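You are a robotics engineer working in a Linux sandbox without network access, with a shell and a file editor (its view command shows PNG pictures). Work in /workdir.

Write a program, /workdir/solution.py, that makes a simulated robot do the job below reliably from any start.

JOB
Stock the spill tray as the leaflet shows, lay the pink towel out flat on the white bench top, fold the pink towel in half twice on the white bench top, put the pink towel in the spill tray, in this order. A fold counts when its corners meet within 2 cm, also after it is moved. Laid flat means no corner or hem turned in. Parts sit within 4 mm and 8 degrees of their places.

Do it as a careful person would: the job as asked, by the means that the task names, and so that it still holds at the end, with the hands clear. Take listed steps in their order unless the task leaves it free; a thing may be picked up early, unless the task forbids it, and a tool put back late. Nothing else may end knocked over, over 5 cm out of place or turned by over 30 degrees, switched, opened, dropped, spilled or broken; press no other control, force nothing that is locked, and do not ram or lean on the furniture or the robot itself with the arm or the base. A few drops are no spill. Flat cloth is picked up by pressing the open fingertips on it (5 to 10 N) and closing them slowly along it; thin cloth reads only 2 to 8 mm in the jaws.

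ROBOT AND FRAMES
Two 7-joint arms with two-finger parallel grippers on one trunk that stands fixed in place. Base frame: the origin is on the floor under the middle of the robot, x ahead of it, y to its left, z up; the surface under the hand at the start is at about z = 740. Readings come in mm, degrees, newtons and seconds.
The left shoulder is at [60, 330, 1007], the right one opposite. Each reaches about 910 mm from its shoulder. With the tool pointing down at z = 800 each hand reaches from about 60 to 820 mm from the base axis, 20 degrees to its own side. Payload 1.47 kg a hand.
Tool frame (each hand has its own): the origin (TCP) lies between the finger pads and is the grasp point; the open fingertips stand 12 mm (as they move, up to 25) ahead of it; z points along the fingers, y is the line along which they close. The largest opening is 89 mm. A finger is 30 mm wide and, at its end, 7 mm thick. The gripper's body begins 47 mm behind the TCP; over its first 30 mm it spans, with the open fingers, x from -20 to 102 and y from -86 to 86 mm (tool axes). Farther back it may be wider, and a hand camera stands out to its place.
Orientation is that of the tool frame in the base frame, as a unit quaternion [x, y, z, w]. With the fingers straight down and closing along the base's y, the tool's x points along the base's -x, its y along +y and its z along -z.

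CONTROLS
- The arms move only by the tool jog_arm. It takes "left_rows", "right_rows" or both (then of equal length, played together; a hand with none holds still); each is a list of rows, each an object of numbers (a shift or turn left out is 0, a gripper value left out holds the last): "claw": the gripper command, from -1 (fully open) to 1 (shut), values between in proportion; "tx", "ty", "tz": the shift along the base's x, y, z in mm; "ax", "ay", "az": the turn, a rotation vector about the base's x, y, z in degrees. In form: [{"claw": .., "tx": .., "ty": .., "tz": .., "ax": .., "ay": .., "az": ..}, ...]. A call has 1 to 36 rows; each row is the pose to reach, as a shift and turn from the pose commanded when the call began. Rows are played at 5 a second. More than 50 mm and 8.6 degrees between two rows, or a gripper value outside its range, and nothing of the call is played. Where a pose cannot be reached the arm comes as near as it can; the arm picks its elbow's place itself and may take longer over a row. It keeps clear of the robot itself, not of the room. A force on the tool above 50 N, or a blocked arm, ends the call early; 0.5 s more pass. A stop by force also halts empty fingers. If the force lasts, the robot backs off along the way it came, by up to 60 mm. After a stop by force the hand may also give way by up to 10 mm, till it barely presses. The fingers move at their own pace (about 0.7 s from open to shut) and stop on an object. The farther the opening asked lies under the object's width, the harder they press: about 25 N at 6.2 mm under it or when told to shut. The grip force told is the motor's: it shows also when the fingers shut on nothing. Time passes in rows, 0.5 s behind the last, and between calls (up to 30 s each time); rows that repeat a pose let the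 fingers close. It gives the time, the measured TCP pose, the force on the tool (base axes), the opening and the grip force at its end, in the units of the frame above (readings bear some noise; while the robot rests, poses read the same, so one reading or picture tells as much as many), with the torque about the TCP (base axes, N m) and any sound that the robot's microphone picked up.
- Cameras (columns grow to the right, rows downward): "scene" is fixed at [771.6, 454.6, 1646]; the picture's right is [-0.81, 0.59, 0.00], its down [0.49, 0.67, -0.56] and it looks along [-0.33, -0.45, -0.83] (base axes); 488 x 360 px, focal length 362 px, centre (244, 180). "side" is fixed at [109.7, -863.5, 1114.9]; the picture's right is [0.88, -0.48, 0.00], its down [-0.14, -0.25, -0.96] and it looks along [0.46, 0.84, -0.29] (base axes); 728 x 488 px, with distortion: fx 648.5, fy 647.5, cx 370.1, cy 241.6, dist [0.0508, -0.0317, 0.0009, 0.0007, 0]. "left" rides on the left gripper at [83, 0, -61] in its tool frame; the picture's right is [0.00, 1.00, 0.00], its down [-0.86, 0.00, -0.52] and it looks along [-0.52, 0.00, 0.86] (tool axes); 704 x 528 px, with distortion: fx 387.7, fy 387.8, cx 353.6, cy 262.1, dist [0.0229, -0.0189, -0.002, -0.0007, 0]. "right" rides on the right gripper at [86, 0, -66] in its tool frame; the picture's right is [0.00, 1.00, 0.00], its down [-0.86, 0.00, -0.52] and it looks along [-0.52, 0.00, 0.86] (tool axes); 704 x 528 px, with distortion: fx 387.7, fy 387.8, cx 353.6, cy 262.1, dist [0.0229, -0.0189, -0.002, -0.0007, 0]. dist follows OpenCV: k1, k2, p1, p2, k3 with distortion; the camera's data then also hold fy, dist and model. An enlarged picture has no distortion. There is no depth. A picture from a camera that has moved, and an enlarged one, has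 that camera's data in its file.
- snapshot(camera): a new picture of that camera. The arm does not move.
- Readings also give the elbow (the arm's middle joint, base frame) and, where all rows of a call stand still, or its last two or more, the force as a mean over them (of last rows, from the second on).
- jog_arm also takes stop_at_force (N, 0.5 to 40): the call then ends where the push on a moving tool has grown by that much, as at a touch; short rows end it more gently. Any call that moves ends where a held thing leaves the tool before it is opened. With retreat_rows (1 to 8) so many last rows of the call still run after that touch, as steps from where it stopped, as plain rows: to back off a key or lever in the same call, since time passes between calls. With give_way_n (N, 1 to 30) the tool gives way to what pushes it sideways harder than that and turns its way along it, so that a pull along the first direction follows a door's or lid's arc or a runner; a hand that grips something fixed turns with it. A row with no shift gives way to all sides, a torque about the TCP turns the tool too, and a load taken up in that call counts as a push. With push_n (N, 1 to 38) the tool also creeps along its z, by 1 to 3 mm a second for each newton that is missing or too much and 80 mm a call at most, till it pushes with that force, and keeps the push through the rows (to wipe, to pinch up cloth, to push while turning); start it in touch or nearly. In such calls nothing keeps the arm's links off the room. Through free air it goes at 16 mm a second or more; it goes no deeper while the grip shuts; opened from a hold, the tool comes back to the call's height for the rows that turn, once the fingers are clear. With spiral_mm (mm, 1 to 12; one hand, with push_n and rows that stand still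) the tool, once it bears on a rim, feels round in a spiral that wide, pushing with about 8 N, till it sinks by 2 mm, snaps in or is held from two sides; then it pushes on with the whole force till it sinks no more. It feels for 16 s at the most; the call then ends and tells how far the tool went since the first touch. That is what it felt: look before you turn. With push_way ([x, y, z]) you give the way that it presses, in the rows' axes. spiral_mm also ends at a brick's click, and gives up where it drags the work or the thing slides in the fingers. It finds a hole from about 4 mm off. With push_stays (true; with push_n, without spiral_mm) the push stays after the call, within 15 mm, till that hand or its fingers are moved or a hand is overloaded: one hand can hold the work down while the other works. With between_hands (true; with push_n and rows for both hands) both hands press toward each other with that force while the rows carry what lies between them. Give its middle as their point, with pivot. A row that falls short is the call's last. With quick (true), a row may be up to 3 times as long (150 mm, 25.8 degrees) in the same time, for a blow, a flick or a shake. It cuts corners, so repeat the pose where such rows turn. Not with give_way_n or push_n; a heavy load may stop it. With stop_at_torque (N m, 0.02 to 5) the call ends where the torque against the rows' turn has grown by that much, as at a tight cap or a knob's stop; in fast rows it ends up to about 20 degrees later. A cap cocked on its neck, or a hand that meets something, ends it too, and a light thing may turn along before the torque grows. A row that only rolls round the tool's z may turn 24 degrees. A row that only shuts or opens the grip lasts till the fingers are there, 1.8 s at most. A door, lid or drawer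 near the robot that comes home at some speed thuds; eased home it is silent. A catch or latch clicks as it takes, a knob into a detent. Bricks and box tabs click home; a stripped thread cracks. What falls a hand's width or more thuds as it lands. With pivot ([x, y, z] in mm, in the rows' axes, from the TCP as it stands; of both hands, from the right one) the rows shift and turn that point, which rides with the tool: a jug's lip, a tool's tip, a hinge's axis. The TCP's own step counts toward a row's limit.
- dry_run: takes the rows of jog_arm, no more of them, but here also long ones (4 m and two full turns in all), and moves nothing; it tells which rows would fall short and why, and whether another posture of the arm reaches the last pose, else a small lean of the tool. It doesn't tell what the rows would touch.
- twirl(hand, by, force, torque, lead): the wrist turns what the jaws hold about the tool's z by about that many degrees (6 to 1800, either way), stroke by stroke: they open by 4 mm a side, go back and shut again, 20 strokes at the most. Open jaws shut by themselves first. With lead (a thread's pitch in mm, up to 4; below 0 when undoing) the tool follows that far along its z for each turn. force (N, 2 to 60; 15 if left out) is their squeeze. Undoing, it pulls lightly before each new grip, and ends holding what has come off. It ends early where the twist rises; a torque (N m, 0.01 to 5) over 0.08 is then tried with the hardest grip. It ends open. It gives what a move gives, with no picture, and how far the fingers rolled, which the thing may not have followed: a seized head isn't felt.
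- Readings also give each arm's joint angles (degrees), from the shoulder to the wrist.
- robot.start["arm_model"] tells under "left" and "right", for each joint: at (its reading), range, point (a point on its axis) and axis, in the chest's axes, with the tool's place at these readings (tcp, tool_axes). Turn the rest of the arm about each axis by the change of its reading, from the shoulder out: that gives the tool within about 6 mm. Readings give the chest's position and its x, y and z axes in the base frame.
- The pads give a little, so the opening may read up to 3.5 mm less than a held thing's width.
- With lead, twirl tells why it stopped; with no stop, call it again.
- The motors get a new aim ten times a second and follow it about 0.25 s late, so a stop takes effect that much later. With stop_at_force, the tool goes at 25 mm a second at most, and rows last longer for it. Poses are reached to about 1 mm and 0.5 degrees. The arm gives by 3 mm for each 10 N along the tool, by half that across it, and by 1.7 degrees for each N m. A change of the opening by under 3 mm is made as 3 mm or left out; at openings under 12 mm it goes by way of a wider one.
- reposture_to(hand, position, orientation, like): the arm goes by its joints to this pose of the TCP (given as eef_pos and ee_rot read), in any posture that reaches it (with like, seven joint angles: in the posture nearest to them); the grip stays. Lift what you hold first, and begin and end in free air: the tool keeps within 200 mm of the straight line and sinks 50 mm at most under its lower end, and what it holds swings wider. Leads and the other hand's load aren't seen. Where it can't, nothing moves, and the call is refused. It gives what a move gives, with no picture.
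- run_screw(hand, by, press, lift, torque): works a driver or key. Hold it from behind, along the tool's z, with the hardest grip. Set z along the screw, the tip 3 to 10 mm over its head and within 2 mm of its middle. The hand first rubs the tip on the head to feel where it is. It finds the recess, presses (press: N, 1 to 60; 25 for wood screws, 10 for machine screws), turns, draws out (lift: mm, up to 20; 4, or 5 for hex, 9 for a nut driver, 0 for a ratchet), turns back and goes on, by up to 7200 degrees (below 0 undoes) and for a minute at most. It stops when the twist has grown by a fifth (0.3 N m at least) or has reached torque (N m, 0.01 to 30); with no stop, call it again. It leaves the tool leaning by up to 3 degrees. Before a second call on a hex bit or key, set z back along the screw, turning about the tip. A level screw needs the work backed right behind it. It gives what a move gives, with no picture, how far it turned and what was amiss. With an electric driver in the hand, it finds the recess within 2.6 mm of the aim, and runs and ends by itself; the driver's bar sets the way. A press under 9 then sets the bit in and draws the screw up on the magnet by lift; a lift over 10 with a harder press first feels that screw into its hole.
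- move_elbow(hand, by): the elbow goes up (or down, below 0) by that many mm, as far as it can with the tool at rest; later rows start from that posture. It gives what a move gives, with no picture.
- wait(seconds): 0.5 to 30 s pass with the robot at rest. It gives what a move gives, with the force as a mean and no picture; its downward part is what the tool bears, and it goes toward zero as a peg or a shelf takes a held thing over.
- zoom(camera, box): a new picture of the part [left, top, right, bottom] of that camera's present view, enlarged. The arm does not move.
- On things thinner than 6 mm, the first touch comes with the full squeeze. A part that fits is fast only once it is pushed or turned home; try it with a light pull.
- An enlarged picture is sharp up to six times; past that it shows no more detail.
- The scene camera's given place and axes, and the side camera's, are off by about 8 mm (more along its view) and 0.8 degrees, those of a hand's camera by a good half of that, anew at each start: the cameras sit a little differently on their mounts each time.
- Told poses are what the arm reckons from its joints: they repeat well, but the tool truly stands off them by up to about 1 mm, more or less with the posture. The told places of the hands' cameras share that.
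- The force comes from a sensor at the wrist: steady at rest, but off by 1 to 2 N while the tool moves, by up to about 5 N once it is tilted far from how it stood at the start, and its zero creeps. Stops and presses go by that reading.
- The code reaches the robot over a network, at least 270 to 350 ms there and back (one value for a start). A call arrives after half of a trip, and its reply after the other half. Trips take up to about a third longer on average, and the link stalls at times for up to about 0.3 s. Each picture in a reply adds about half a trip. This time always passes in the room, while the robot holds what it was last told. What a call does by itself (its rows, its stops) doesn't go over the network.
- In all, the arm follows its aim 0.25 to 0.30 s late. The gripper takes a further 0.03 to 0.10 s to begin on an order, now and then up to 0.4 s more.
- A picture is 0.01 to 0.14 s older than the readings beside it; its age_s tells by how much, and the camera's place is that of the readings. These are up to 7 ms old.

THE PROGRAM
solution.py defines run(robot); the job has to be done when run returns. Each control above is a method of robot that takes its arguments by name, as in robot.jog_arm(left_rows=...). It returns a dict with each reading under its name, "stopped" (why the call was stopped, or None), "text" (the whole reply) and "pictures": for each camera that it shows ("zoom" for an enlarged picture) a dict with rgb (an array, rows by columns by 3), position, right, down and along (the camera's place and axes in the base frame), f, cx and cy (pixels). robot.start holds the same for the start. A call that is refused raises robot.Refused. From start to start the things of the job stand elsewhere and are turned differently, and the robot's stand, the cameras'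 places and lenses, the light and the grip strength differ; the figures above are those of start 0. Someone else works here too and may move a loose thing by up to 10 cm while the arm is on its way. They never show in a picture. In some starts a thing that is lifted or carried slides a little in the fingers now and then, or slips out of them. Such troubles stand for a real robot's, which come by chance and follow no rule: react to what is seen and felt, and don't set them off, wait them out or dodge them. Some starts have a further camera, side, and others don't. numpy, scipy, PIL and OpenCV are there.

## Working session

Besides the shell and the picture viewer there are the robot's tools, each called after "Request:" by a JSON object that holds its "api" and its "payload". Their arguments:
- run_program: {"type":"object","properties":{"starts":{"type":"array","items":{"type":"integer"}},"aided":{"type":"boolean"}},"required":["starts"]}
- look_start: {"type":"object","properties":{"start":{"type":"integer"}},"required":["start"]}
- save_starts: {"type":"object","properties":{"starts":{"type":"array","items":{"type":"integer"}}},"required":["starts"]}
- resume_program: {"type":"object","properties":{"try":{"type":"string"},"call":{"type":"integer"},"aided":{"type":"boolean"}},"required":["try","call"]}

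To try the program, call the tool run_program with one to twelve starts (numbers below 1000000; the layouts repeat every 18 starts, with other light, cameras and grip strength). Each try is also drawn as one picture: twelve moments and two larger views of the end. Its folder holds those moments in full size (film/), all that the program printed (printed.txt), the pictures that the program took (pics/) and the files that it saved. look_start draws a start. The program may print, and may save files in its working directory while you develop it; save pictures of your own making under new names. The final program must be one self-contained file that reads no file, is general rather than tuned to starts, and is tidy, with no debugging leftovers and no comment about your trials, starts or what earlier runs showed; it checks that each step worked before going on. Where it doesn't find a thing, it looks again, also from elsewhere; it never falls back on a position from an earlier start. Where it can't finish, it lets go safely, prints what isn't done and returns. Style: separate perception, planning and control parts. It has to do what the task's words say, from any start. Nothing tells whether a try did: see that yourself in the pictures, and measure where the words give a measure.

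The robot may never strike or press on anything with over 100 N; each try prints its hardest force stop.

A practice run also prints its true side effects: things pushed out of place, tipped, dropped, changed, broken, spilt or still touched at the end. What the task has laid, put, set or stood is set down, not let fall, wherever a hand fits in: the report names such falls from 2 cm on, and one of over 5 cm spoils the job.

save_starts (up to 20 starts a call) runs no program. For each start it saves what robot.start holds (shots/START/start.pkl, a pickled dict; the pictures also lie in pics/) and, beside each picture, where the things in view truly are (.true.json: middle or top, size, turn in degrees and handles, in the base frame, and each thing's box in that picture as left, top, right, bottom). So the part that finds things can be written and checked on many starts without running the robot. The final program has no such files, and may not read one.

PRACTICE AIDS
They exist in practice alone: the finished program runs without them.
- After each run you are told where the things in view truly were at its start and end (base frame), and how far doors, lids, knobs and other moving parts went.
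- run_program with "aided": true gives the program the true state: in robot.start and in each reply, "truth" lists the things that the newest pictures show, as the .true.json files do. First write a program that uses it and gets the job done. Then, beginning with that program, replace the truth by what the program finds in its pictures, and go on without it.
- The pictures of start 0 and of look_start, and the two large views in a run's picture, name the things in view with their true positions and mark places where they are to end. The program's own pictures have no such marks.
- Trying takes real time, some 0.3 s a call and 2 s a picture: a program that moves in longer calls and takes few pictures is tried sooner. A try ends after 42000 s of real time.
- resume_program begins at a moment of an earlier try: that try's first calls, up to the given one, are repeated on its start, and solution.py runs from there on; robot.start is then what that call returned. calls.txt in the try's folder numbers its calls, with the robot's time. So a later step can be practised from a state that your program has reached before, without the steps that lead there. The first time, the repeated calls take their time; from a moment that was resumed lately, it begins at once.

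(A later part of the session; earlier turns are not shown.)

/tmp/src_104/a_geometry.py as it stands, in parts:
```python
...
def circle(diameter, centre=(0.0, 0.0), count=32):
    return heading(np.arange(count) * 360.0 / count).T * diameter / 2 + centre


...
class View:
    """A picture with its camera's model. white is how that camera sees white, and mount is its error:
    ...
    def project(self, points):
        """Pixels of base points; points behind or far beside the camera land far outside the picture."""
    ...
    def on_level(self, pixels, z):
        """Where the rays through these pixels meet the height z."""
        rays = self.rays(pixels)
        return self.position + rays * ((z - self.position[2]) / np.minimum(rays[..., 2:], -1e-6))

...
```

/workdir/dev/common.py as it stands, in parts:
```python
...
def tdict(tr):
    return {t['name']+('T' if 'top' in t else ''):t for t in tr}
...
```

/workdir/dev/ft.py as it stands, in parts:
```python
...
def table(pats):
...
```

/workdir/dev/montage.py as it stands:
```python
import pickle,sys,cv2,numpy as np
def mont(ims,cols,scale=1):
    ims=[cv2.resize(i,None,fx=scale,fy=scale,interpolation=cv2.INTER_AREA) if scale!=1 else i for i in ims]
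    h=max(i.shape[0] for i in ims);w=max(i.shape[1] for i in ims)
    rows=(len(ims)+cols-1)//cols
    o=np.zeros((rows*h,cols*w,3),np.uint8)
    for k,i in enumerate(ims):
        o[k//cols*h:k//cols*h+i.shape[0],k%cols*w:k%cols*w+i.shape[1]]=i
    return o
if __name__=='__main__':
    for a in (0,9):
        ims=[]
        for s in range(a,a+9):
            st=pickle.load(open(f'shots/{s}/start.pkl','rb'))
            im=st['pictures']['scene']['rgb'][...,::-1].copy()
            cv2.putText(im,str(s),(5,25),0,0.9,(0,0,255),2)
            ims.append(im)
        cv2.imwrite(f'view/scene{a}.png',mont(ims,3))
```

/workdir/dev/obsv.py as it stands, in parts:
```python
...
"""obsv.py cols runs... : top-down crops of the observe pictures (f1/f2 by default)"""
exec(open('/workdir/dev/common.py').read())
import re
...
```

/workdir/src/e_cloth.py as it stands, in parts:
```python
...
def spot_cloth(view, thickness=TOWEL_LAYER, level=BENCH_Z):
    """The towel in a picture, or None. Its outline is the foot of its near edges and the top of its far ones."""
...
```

```bash
cd /workdir; cat dev/common.py; cat dev/peers.py; cat dev/x_spy.py | head -70; ls runs/129_start81/pics | head -5; ls runs/129_start81/pics | wc -l; du -sh runs/129_start81; df -h /workdir | tail -1; grep -h lower_edge runs/129_*/log.txt | awk 'NR%2==1' | sed 's/.*lower_edge//; s/seen.*//' | tr -d '\n'
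```

```text
import sys,glob,pickle,json
sys.path.insert(0,'/workdir/dev')
from montage import mont
for f in sorted(glob.glob('/workdir/src/*.py')): exec(compile(open(f).read(),f,'exec'))
def tdict(tr):
    return {t['name']+('T' if 'top' in t else ''):t for t in tr}
def start_truth(s):
    T={}
    for f in glob.glob(f'/workdir/shots/{s}/pics/*.true.json'): T.update(tdict(json.load(open(f))['things']))
    return T
def start(s): return pickle.load(open(f'/workdir/shots/{s}/start.pkl','rb'))
def save(im,name='a'): cv2.imwrite(f'/workdir/view/{name}.png',np.ascontiguousarray(im[...,::-1]) if im.ndim==3 else im)
def poly(im,px,col,closed=True,k=1):
    cv2.polylines(im,[np.round(((np.asarray(px)+.5)*k-.5)*16).astype(np.int32)],closed,col,1,cv2.LINE_AA,4)
def loadpic(path):
    p=json.load(open(path[:-4]+'.json')); p['rgb']=cv2.imread(path)[...,::-1].copy(); return p
"""peers.py cols scale filter runs: recorded close views with the true corners marked"""
import sys,glob;sys.path.insert(0,'/workdir/dev');sys.path.insert(0,'/workdir')
from montage import *
G={}; exec(''.join(open(f).read() for f in sorted(glob.glob('/workdir/src/*.py'))),G)
ims=[]
for run in sorted(r for p in sys.argv[4:] for r in glob.glob('/workdir/runs/'+p)):
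    for e in pickle.load(open(run+'/data.pkl','rb')):
        if 'kind' in e and eval(sys.argv[3],dict(e)):
            v=G['View'](e['pic'],e['white'],e['mount']); im=e['pic']['rgb'][...,::-1].copy()
            t=[t for t in e['truth'] if t['name']=='pink towel']
            if t:
                c=np.array(t[0]['own_corners'])[e['order']]
                for k,p in enumerate(v.project(c)):
                    p=tuple(int(x) for x in p); cv2.circle(im,p,2,(255,0,0),-1); cv2.putText(im,str(k+1),(p[0]+5,p[1]),0,0.6,(255,0,0),1)
            im=im[100:430,180:520].copy(); cv2.putText(im,f"{run[-2:]} {e['tag']} {e['kind']}{e['el']}",(5,25),0,0.8,(0,0,255),2); ims.append(im)
print(len(ims),ims[0].shape)
cv2.imwrite('/workdir/view/a.png',mont(ims,int(sys.argv[1]),float(sys.argv[2])))

import pickle, time, traceback
np.set_printoptions(suppress=True, linewidth=200, precision=1)
class Spy:
    """Development wrapper: keeps the truth and the pictures."""
    def __init__(self, robot):
        self._r=robot; self.start=robot.start; self.Refused=robot.Refused; self.T={}; self.n=0; self.data=[]; self.reading=robot.start; self.rig=None; self.real={}; self.t0=time.time()
        self._note(robot.start)
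    def _note(self,r):
        for t in r.get('truth',[]):
            if 'centre' in t: self.T[t['name']]=t
    def __getattr__(self,name):
        def f(**k):
            t0=time.time(); r=getattr(self._r,name)(**k); self.n+=1; self._note(r); self.real[name]=self.real.get(name,0)+time.time()-t0
            if 'left_eef_pos' in r: self.reading=r
            if r.get('stopped'): print('  [%d] stopped: %s'%(self.n,r['stopped'][:90]))
            for c,p in r.get('pictures',{}).items():
                cam=k.get('camera',c)
                self.data.append(dict(tag=str(self.n),cam=cam,pic=p,truth=r.get('truth',[]),white=None if self.rig is None else self.rig.whites.get(cam),mount=None if self.rig is None or cam not in HANDS else self.rig.mounts[cam].copy(),reading={a:b for a,b in self.reading.items() if a not in('pictures','truth','text')}))
            return r
        return f
    def dump(self): print('REAL',round(time.time()-self.t0),{k:round(v) for k,v in self.real.items()},len(self.data),'pics'); pickle.dump(self.data,open('data.pkl','wb'))
    def err(self,name,place,period=360):
        t=self.T.get(name)
        return None if t is None or place is None else '%s %.1f z%d tilt%d'%((place.xy-t['centre'][:2]).round(1),wrap(place.yaw-t['yaw'],period),t['foot_top_z'][0],t['tilt'])
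    def ferr(self,item,f):
        t=self.T.get(item.name)
        return None if t is None or f is None else '%s %.1f %s | z%d tilt%d'%((item_middle(item,f)-t['centre']).round(1),0 if item.is_round else wrap(f.yaw-t['yaw'],90),'up' if f.is_upright else 'LYING %d'%f.yaw,t['foot_top_z'][0],t['tilt'])
def trace(spy,obj,name,show=lambda r,*a,**k:r):
    f=getattr(obj,name) if not isinstance(obj,dict) else obj[name]
    def g(*a,**k):
        r=f(*a,**k); print('  [%d t%d] %s'%(spy.n,spy.reading['time'],name),show(r,*a,**k)); return r
    if isinstance(obj,dict): obj[name]=g
    else: setattr(obj,name,g)
def trace_stock(spy,w,st):
    def inh(it):
        t=spy.T.get(it.name); return t and ((w.rig.pose('right').to_local(t['centre'])-[0,0,it.grip_height-it.height/2]).round(1),t['tilt'])
    trace(spy,st,'measure',lambda r,h,it:(h,it.name[:8],spy.ferr(it,r)))
    trace(spy,st,'search',lambda r,it:spy.ferr(it,w.world.loose.get(it)))
    trace(spy,st,'take',lambda r,it,g,fp:(g.hand,r is not None,'lean',round(norm(g.pose.lean)),fp))
    trace(spy,st,'relay',lambda r,it,g:spy.ferr(it,w.world.loose.get(it)))
    trace(spy,st,'as_held',lambda r,it,g:((r.held.pos-g.held.pos).round(1),'true',inh(it)))
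    trace(spy,st,'insert',lambda r,it,g:(r,(w.rig.pose('right').pos-pocket_pose(w.world,it).pos).round(1)))
    trace(spy,st.seat.__func__.__globals__,'refine_tray',lambda r,*a:spy.err('spill tray',r))
    trace(spy,st.seat.__func__.__globals__,'fit_tray',lambda r,*a,**k:round(float(r[2]),2))
    trace(spy,st,'make_room')
    f=w.rig.follow
    def follow(paths,*a,**k):
        r=f(paths,*a,**k)
        if r==FELL_SHORT: print('  [%d] FELL SHORT'%spy.n,{h:(w.rig.pose(h).pos.round(),p[-1].pos.round(),round(p[-1].yaw),w.rig.reading[h+'_joint angles']) for h,p in paths.items()},[b for a,b in w.rig.reading.items() if 'reach' in a])
        return r
    w.rig.follow=follow
def do_stock(spy,w):
    st=Stocker(w); trace_stock(spy,w,st)
    w.survey()
    print('mounts',{h:w.rig.mounts[h].round(2).tolist() for h in HANDS},'tray',spy.err('spill tray',w.world.tray),'leaf',spy.err('leaflet',w.world.leaflet),w.world.front_x,w.rig.reading['time'])
    for it,p in w.world.loose.items(): print('  ',it.name,spy.ferr(it,p))
    for it in KIT:
        st.stock(it); print('STOCKED',it.name,spy.ferr(it,w.world.pocket(it)),w.rig.reading['time'],spy.n)
    print('STATE',[[*map(float,p.xy.round(1)),round(float(p.yaw),1)] for p in (w.world.tray,w.world.leaflet)]+[w.world.front_x,[w.rig.mounts[h].round(2).tolist() for h in HANDS],[[round(float(x),3) for x in w.rig.whites[h]] for h in HANDS]])
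000_left.json
000_left.png
000_right.json
000_right.png
000_scene.json
696
418M	runs/129_start81
/dev/vda        252G   16G   66G  20% /
 (1, [-25, 47], -11, ' (2, [-15, -24], 6, ' (2, [-8, 26], -7, ' (2, [-11, 26], -7, ' (2, [-15, 20], -6, ' (1, [-20, 33], -7, ' (2, [-3, 19], -5, ' (2, [2, -2], 2, ' (2, [-15, 19], -4, ' (2, [-10, -37], 9, ' (1, [-15, 34], -8, ' (2, [-12, -25], 7, ' (2, [-5, 16], -5, ' (2, [-8, 28], -7, ' (2, [-6, 29], -7, ' (2, [-11, -21], 6, ' (2, [-9, -28], 8, ' (2, [-12, -35], 8, ' (2, [-2, 18], -5, ' (2, [-16, 19], -5, ' (2, [-8, -29], 7, ' (2, [-2, 28], -7, ' (2, [-7, 27], -7, ' (2, [-11, 29], -9, ' (2, [-15, 26], -7, ' (2, [-10, -25], 7, ' (2, [-12, 32], -7, ' (2, [-15, 35], -8, ' (2, [-9, 26], -6, ' (2, [-2, 17], -4, ' (2, [-9, 29], -8, ' (2, [-13, 20], -6, ' (1, [-27, 19], -1, ' (2, [-8, -28], 7, ' (2, [-10, -30], 8, ' (2, [-3, -14], 5, ' (1, [-19, -31], 5, ' (1, [-19, -31], 4, '
```

```bash
cd /workdir; cat > dev/pk.py <<'E'
"""pk.py index runs: rectified top views of the packets (index 2 bench, 3 tray, 1 strip)"""
exec(open('/workdir/dev/common.py').read())
import re
from ft import table
ims=[]; D={}; k=int(sys.argv[1])
for R in table(sys.argv[2:]):
    if len(R['at'])<=k or not glob.glob(R['run']+'/data.pkl'): continue
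    if R['run'] not in D: D={R['run']:{e['tag']:e for e in pickle.load(open(R['run']+'/data.pkl','rb'))}}
    e=D[R['run']].get(str(R['at'][k]))
    if e is None: continue
    v=View(e['pic'],e['white'],e['mount']); t=tdict(e['truth'])['pink towel']; c=np.array(t['own_corners']); mid=spot_cloth(v).middle
    s=0.7; n=340; g=(np.arange(n)-n/2)*s; X,Y=np.meshgrid(-g,-g,indexing='ij')
    px=v.project(np.stack([X+mid[0],Y+mid[1],0*X+758],-1).reshape(-1,3)).reshape(n,n,2).astype(np.float32)
    im=cv2.remap(e['pic']['rgb'],px[...,0],px[...,1],cv2.INTER_CUBIC)[...,::-1].copy()
    for p in v.on_level(v.project(c),758.): cv2.circle(im,(int(n/2-(p[1]-mid[1])/s),int(n/2-(p[0]-mid[0])/s)),2,(255,0,0),-1)
    a=[x for x in R['ev'] if x[0]=='a'][-1].split()[0]
    cv2.putText(im,'%s@%s %s'%(R['start'],R['n'],a),(3,15),0,0.55,(0,0,0),1); cv2.putText(im,str(R['rel'][k]).replace(' ',''),(3,333),0,0.5,(0,0,0),1); ims.append((int(a[1:]),im))
cv2.imwrite('/workdir/view/a.png',mont([i for a,i in sorted(ims,key=lambda x:x[0])],6,1.0))
E
python3 dev/pk.py 2 '129_*'
```

```text
(no output)
```

View /workdir/view/a.png

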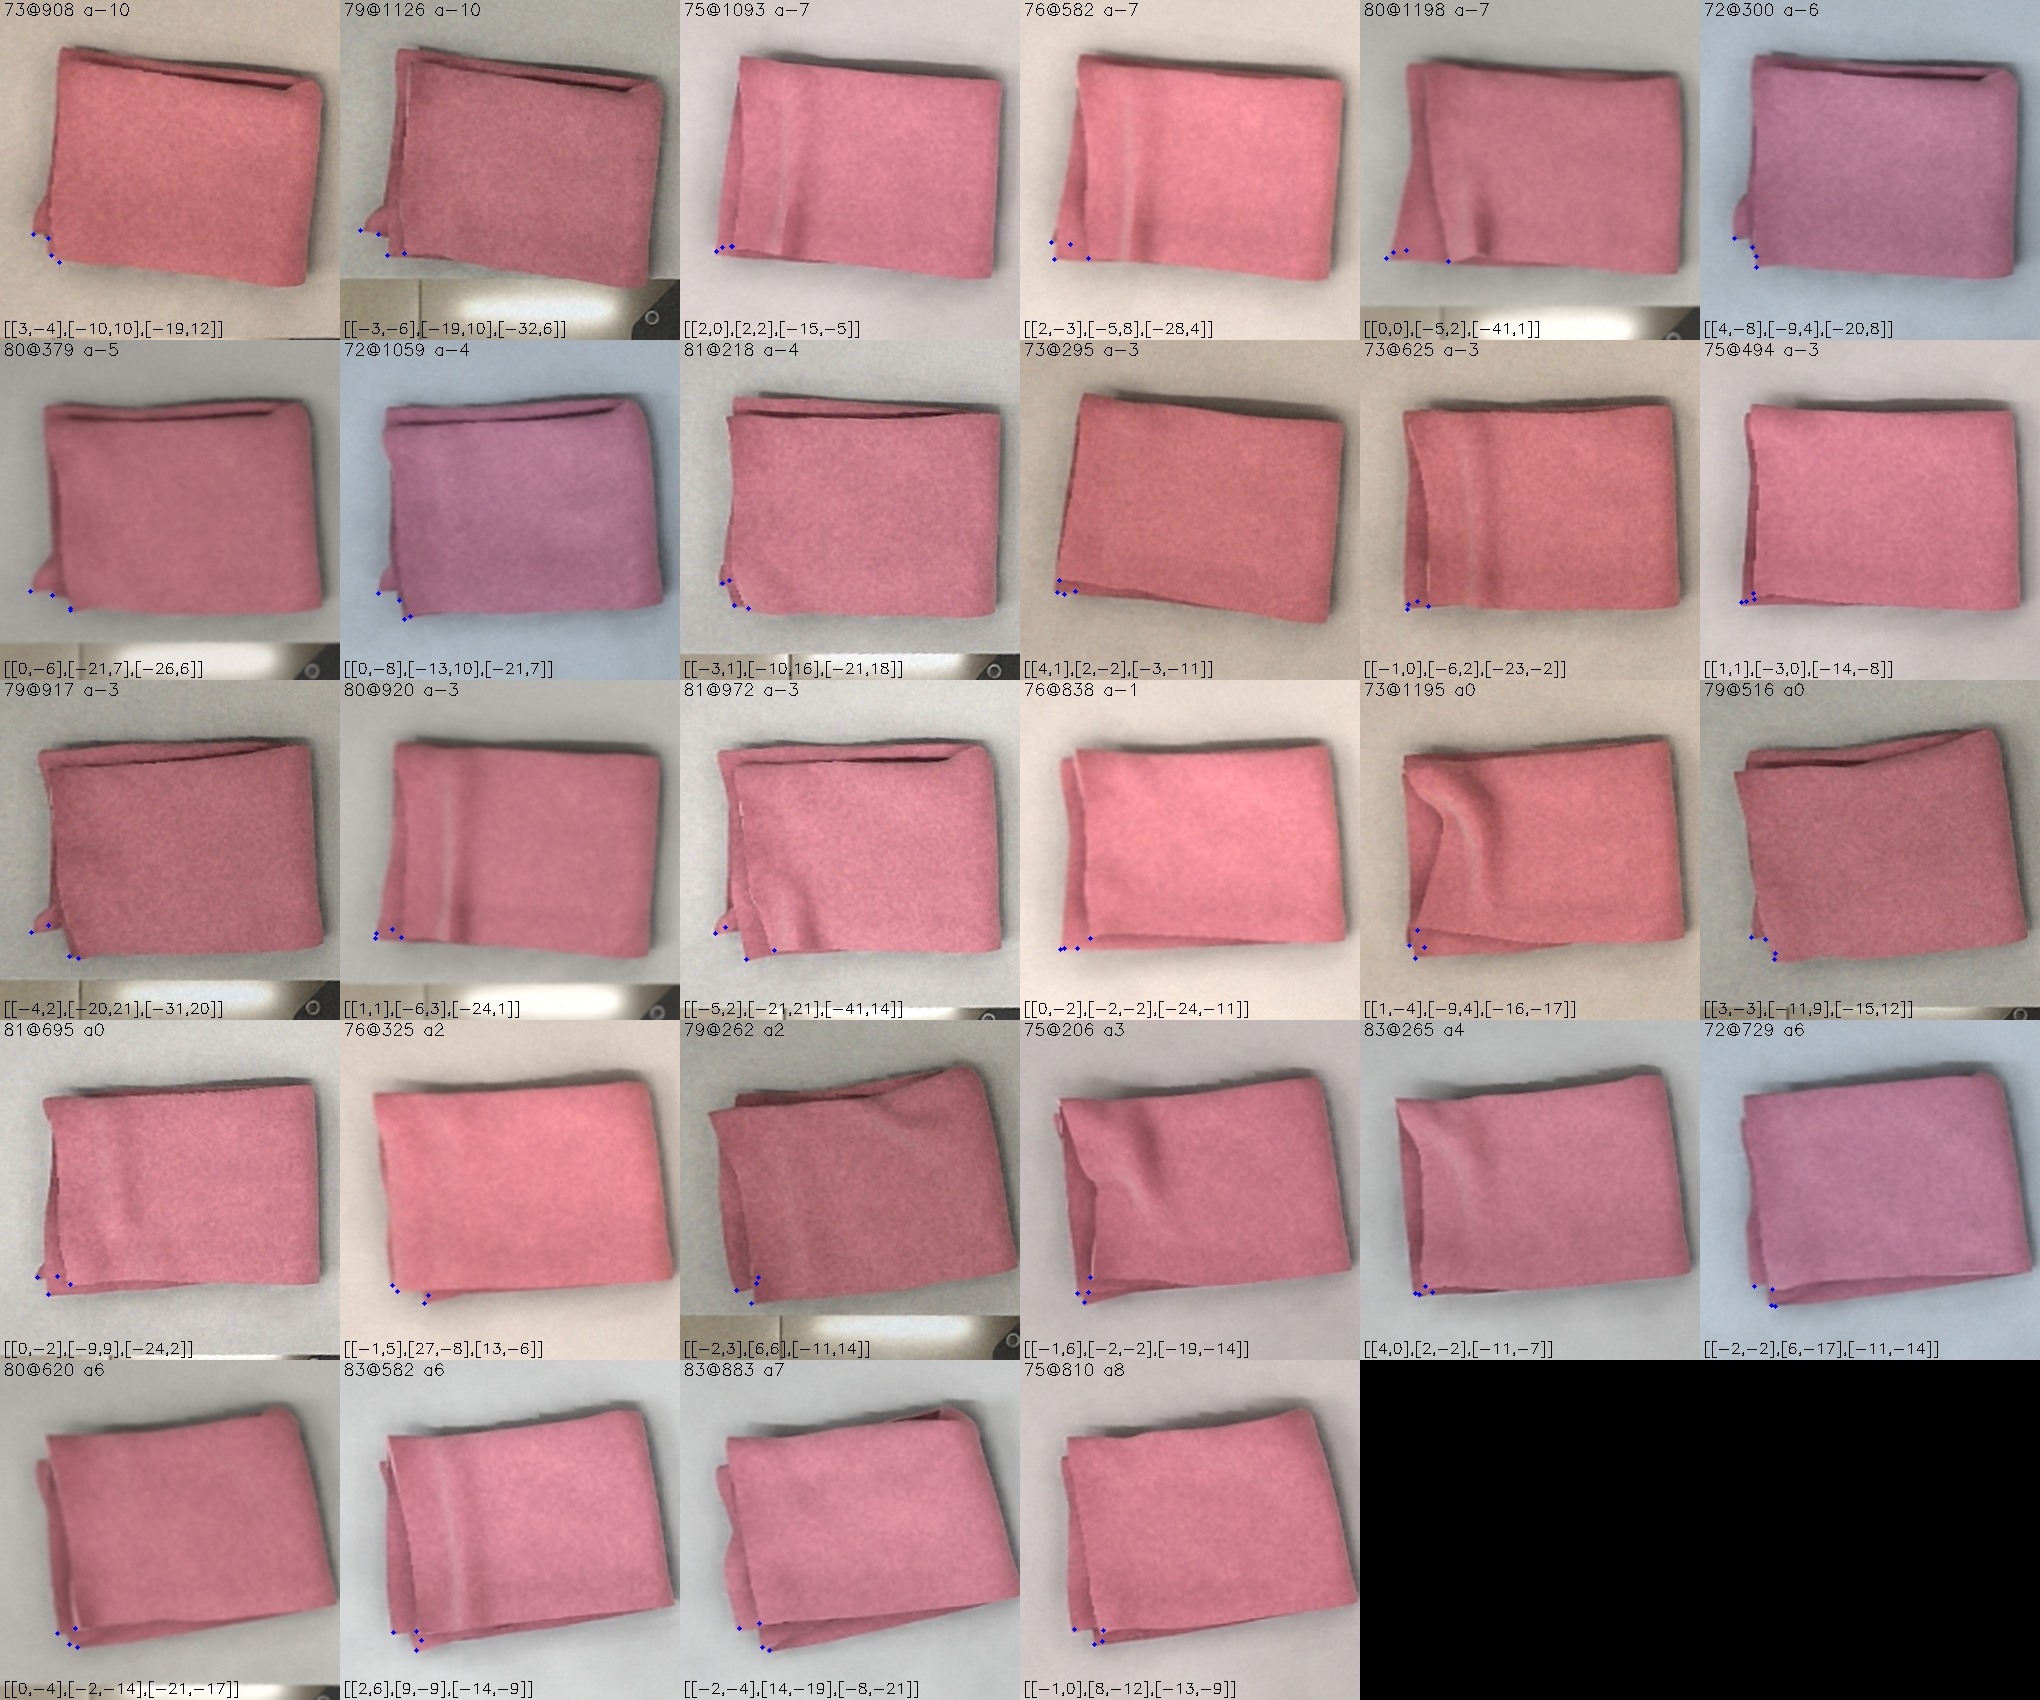

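```bash
cd /workdir; sed -e 's/s=0.7; n=340; g=(np.arange(n)-n\/2)\*s; X,Y=np.meshgrid(-g,-g,indexing=.ij.)/s=0.85; n=500; g=(np.arange(n)-n\/2)*s; X,Y=np.meshgrid(-g,-g,indexing="ij")/' -e "s/cv2.putText(im,'%s@%s %s'/im=im[125:385].copy(); cv2.putText(im,'%s@%s %s'/" -e 's/(3,333)/(3,255)/' -e 's/,6,1.0))/,4,1.0))/' -e 's/758/750/g' dev/pk.py > dev/pk1.py; python3 dev/pk1.py 1 '129_*'
```

```text
(no output)
```

View /workdir/view/a.png

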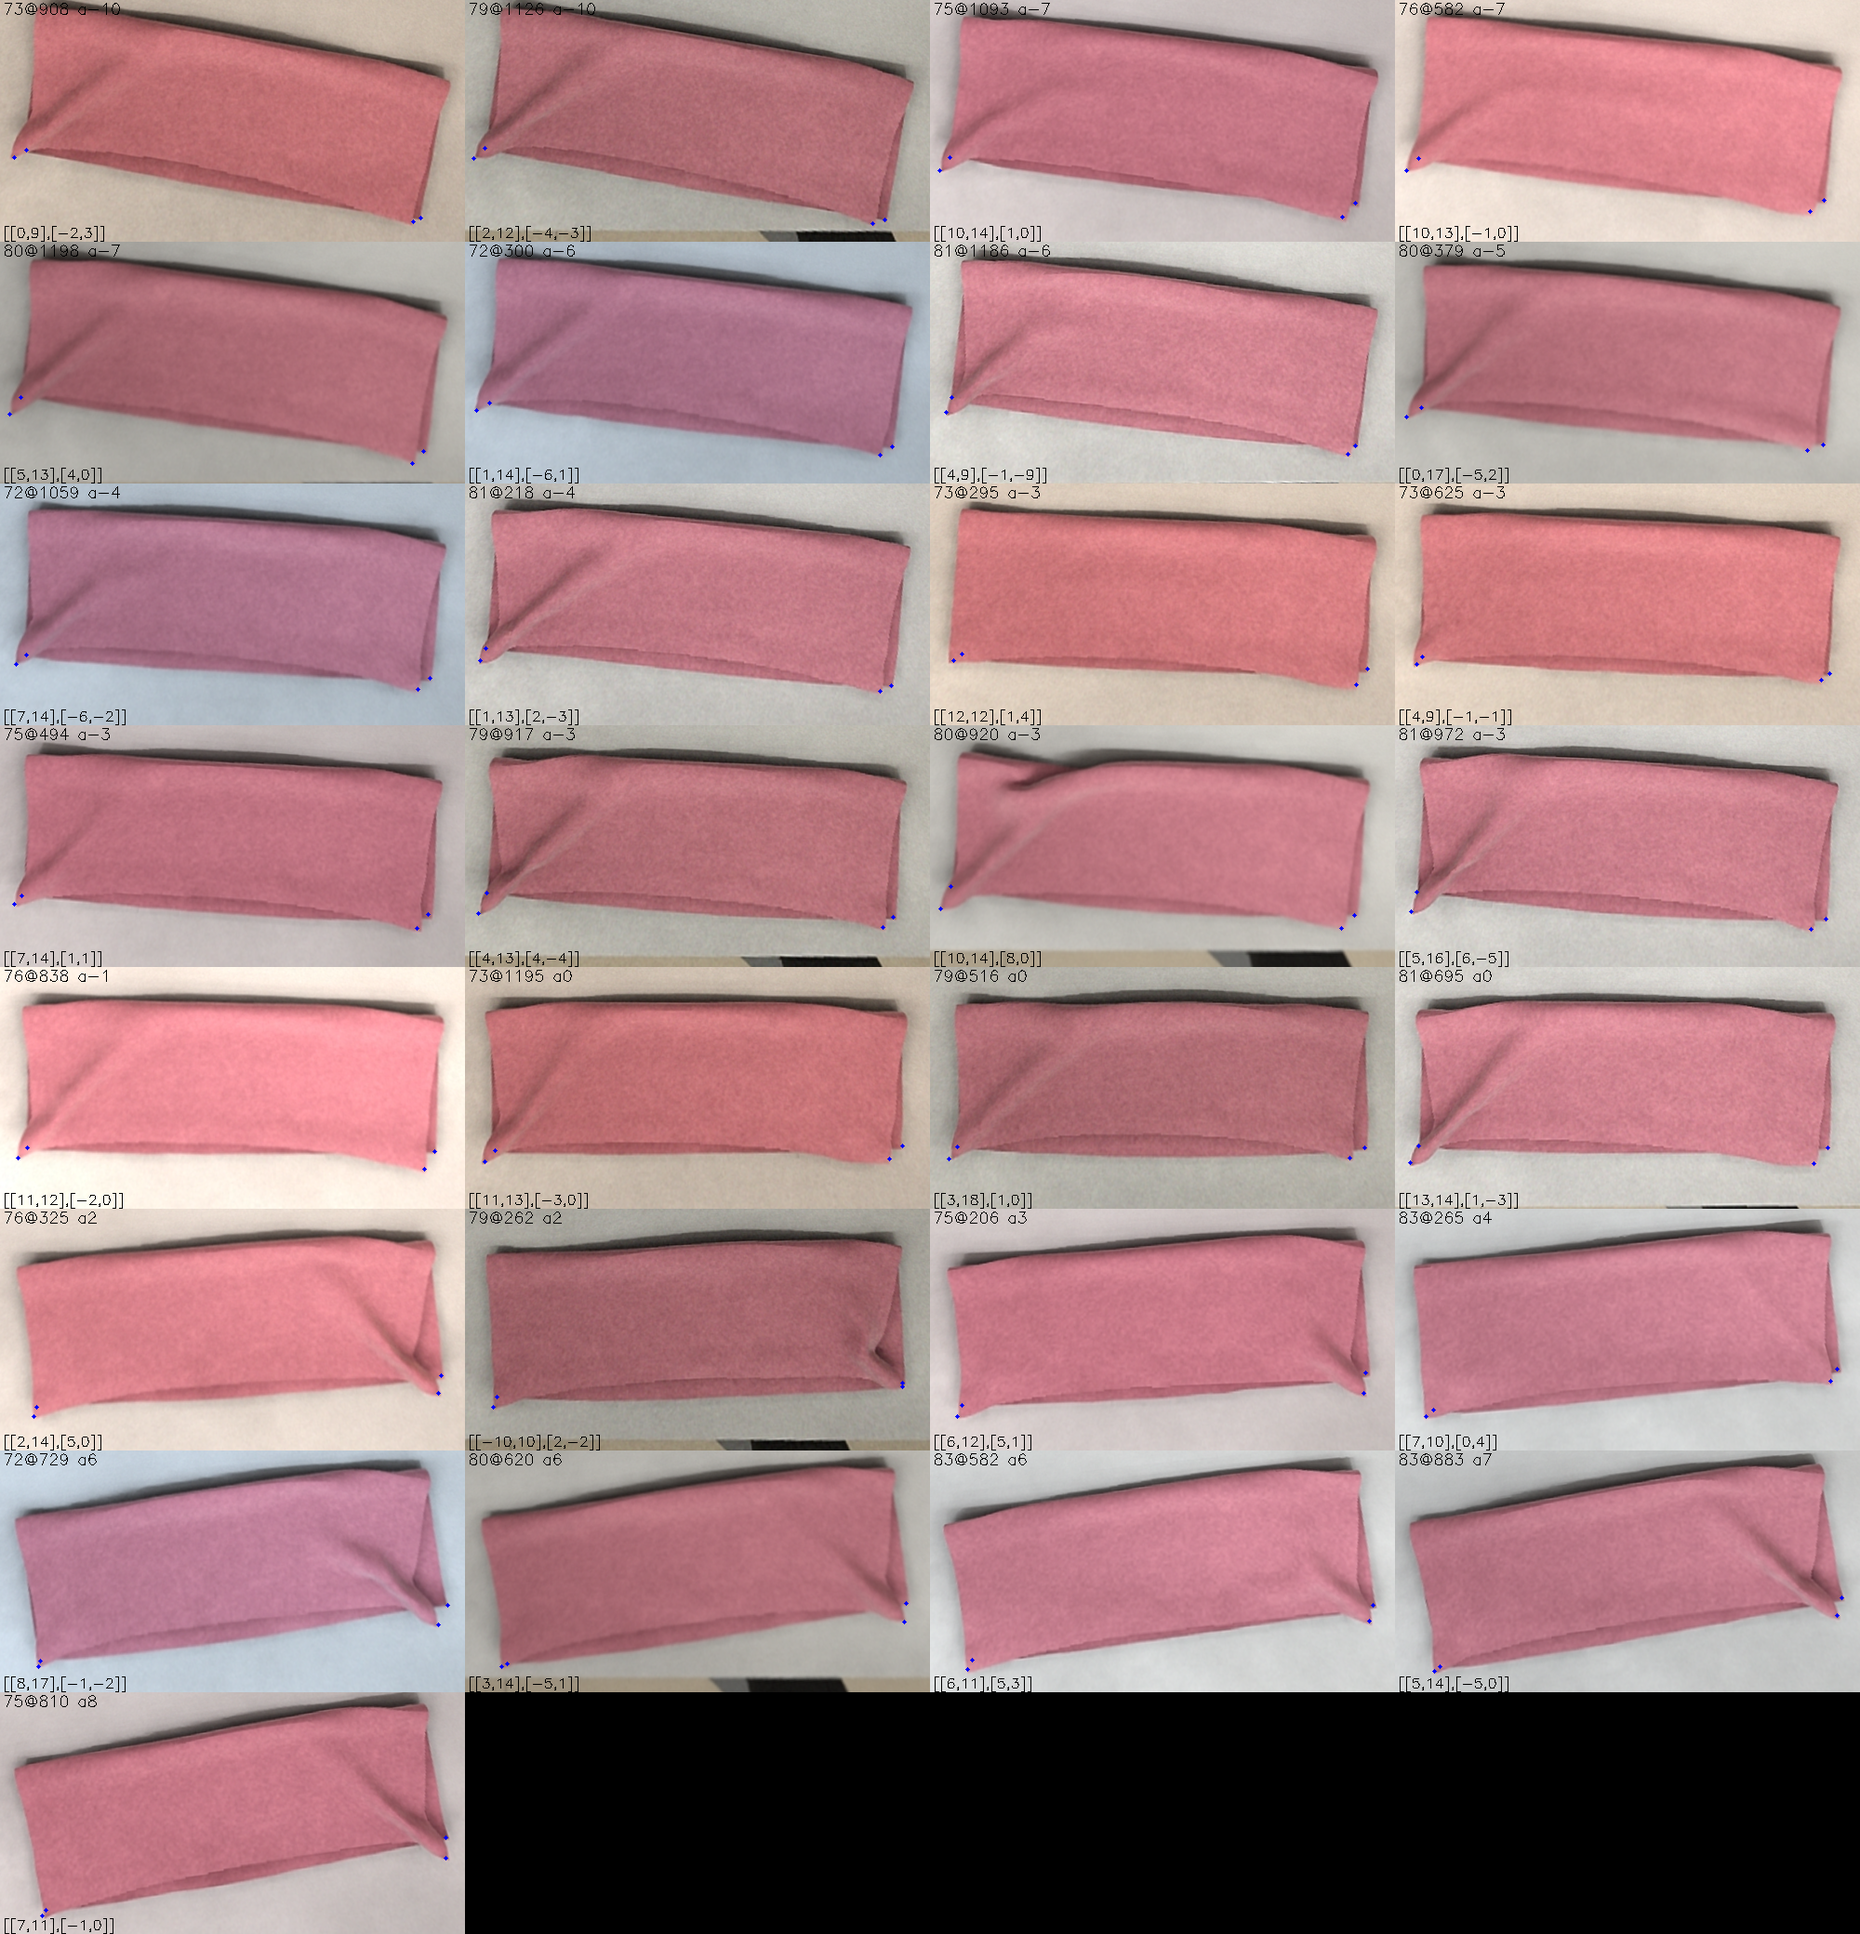

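```bash
cd /workdir; sed -i 's/s=0.7; n=340/s=0.78; n=340/' dev/pk.py; python3 dev/pk.py 3 '129_*'
```

```text
(no output)
```

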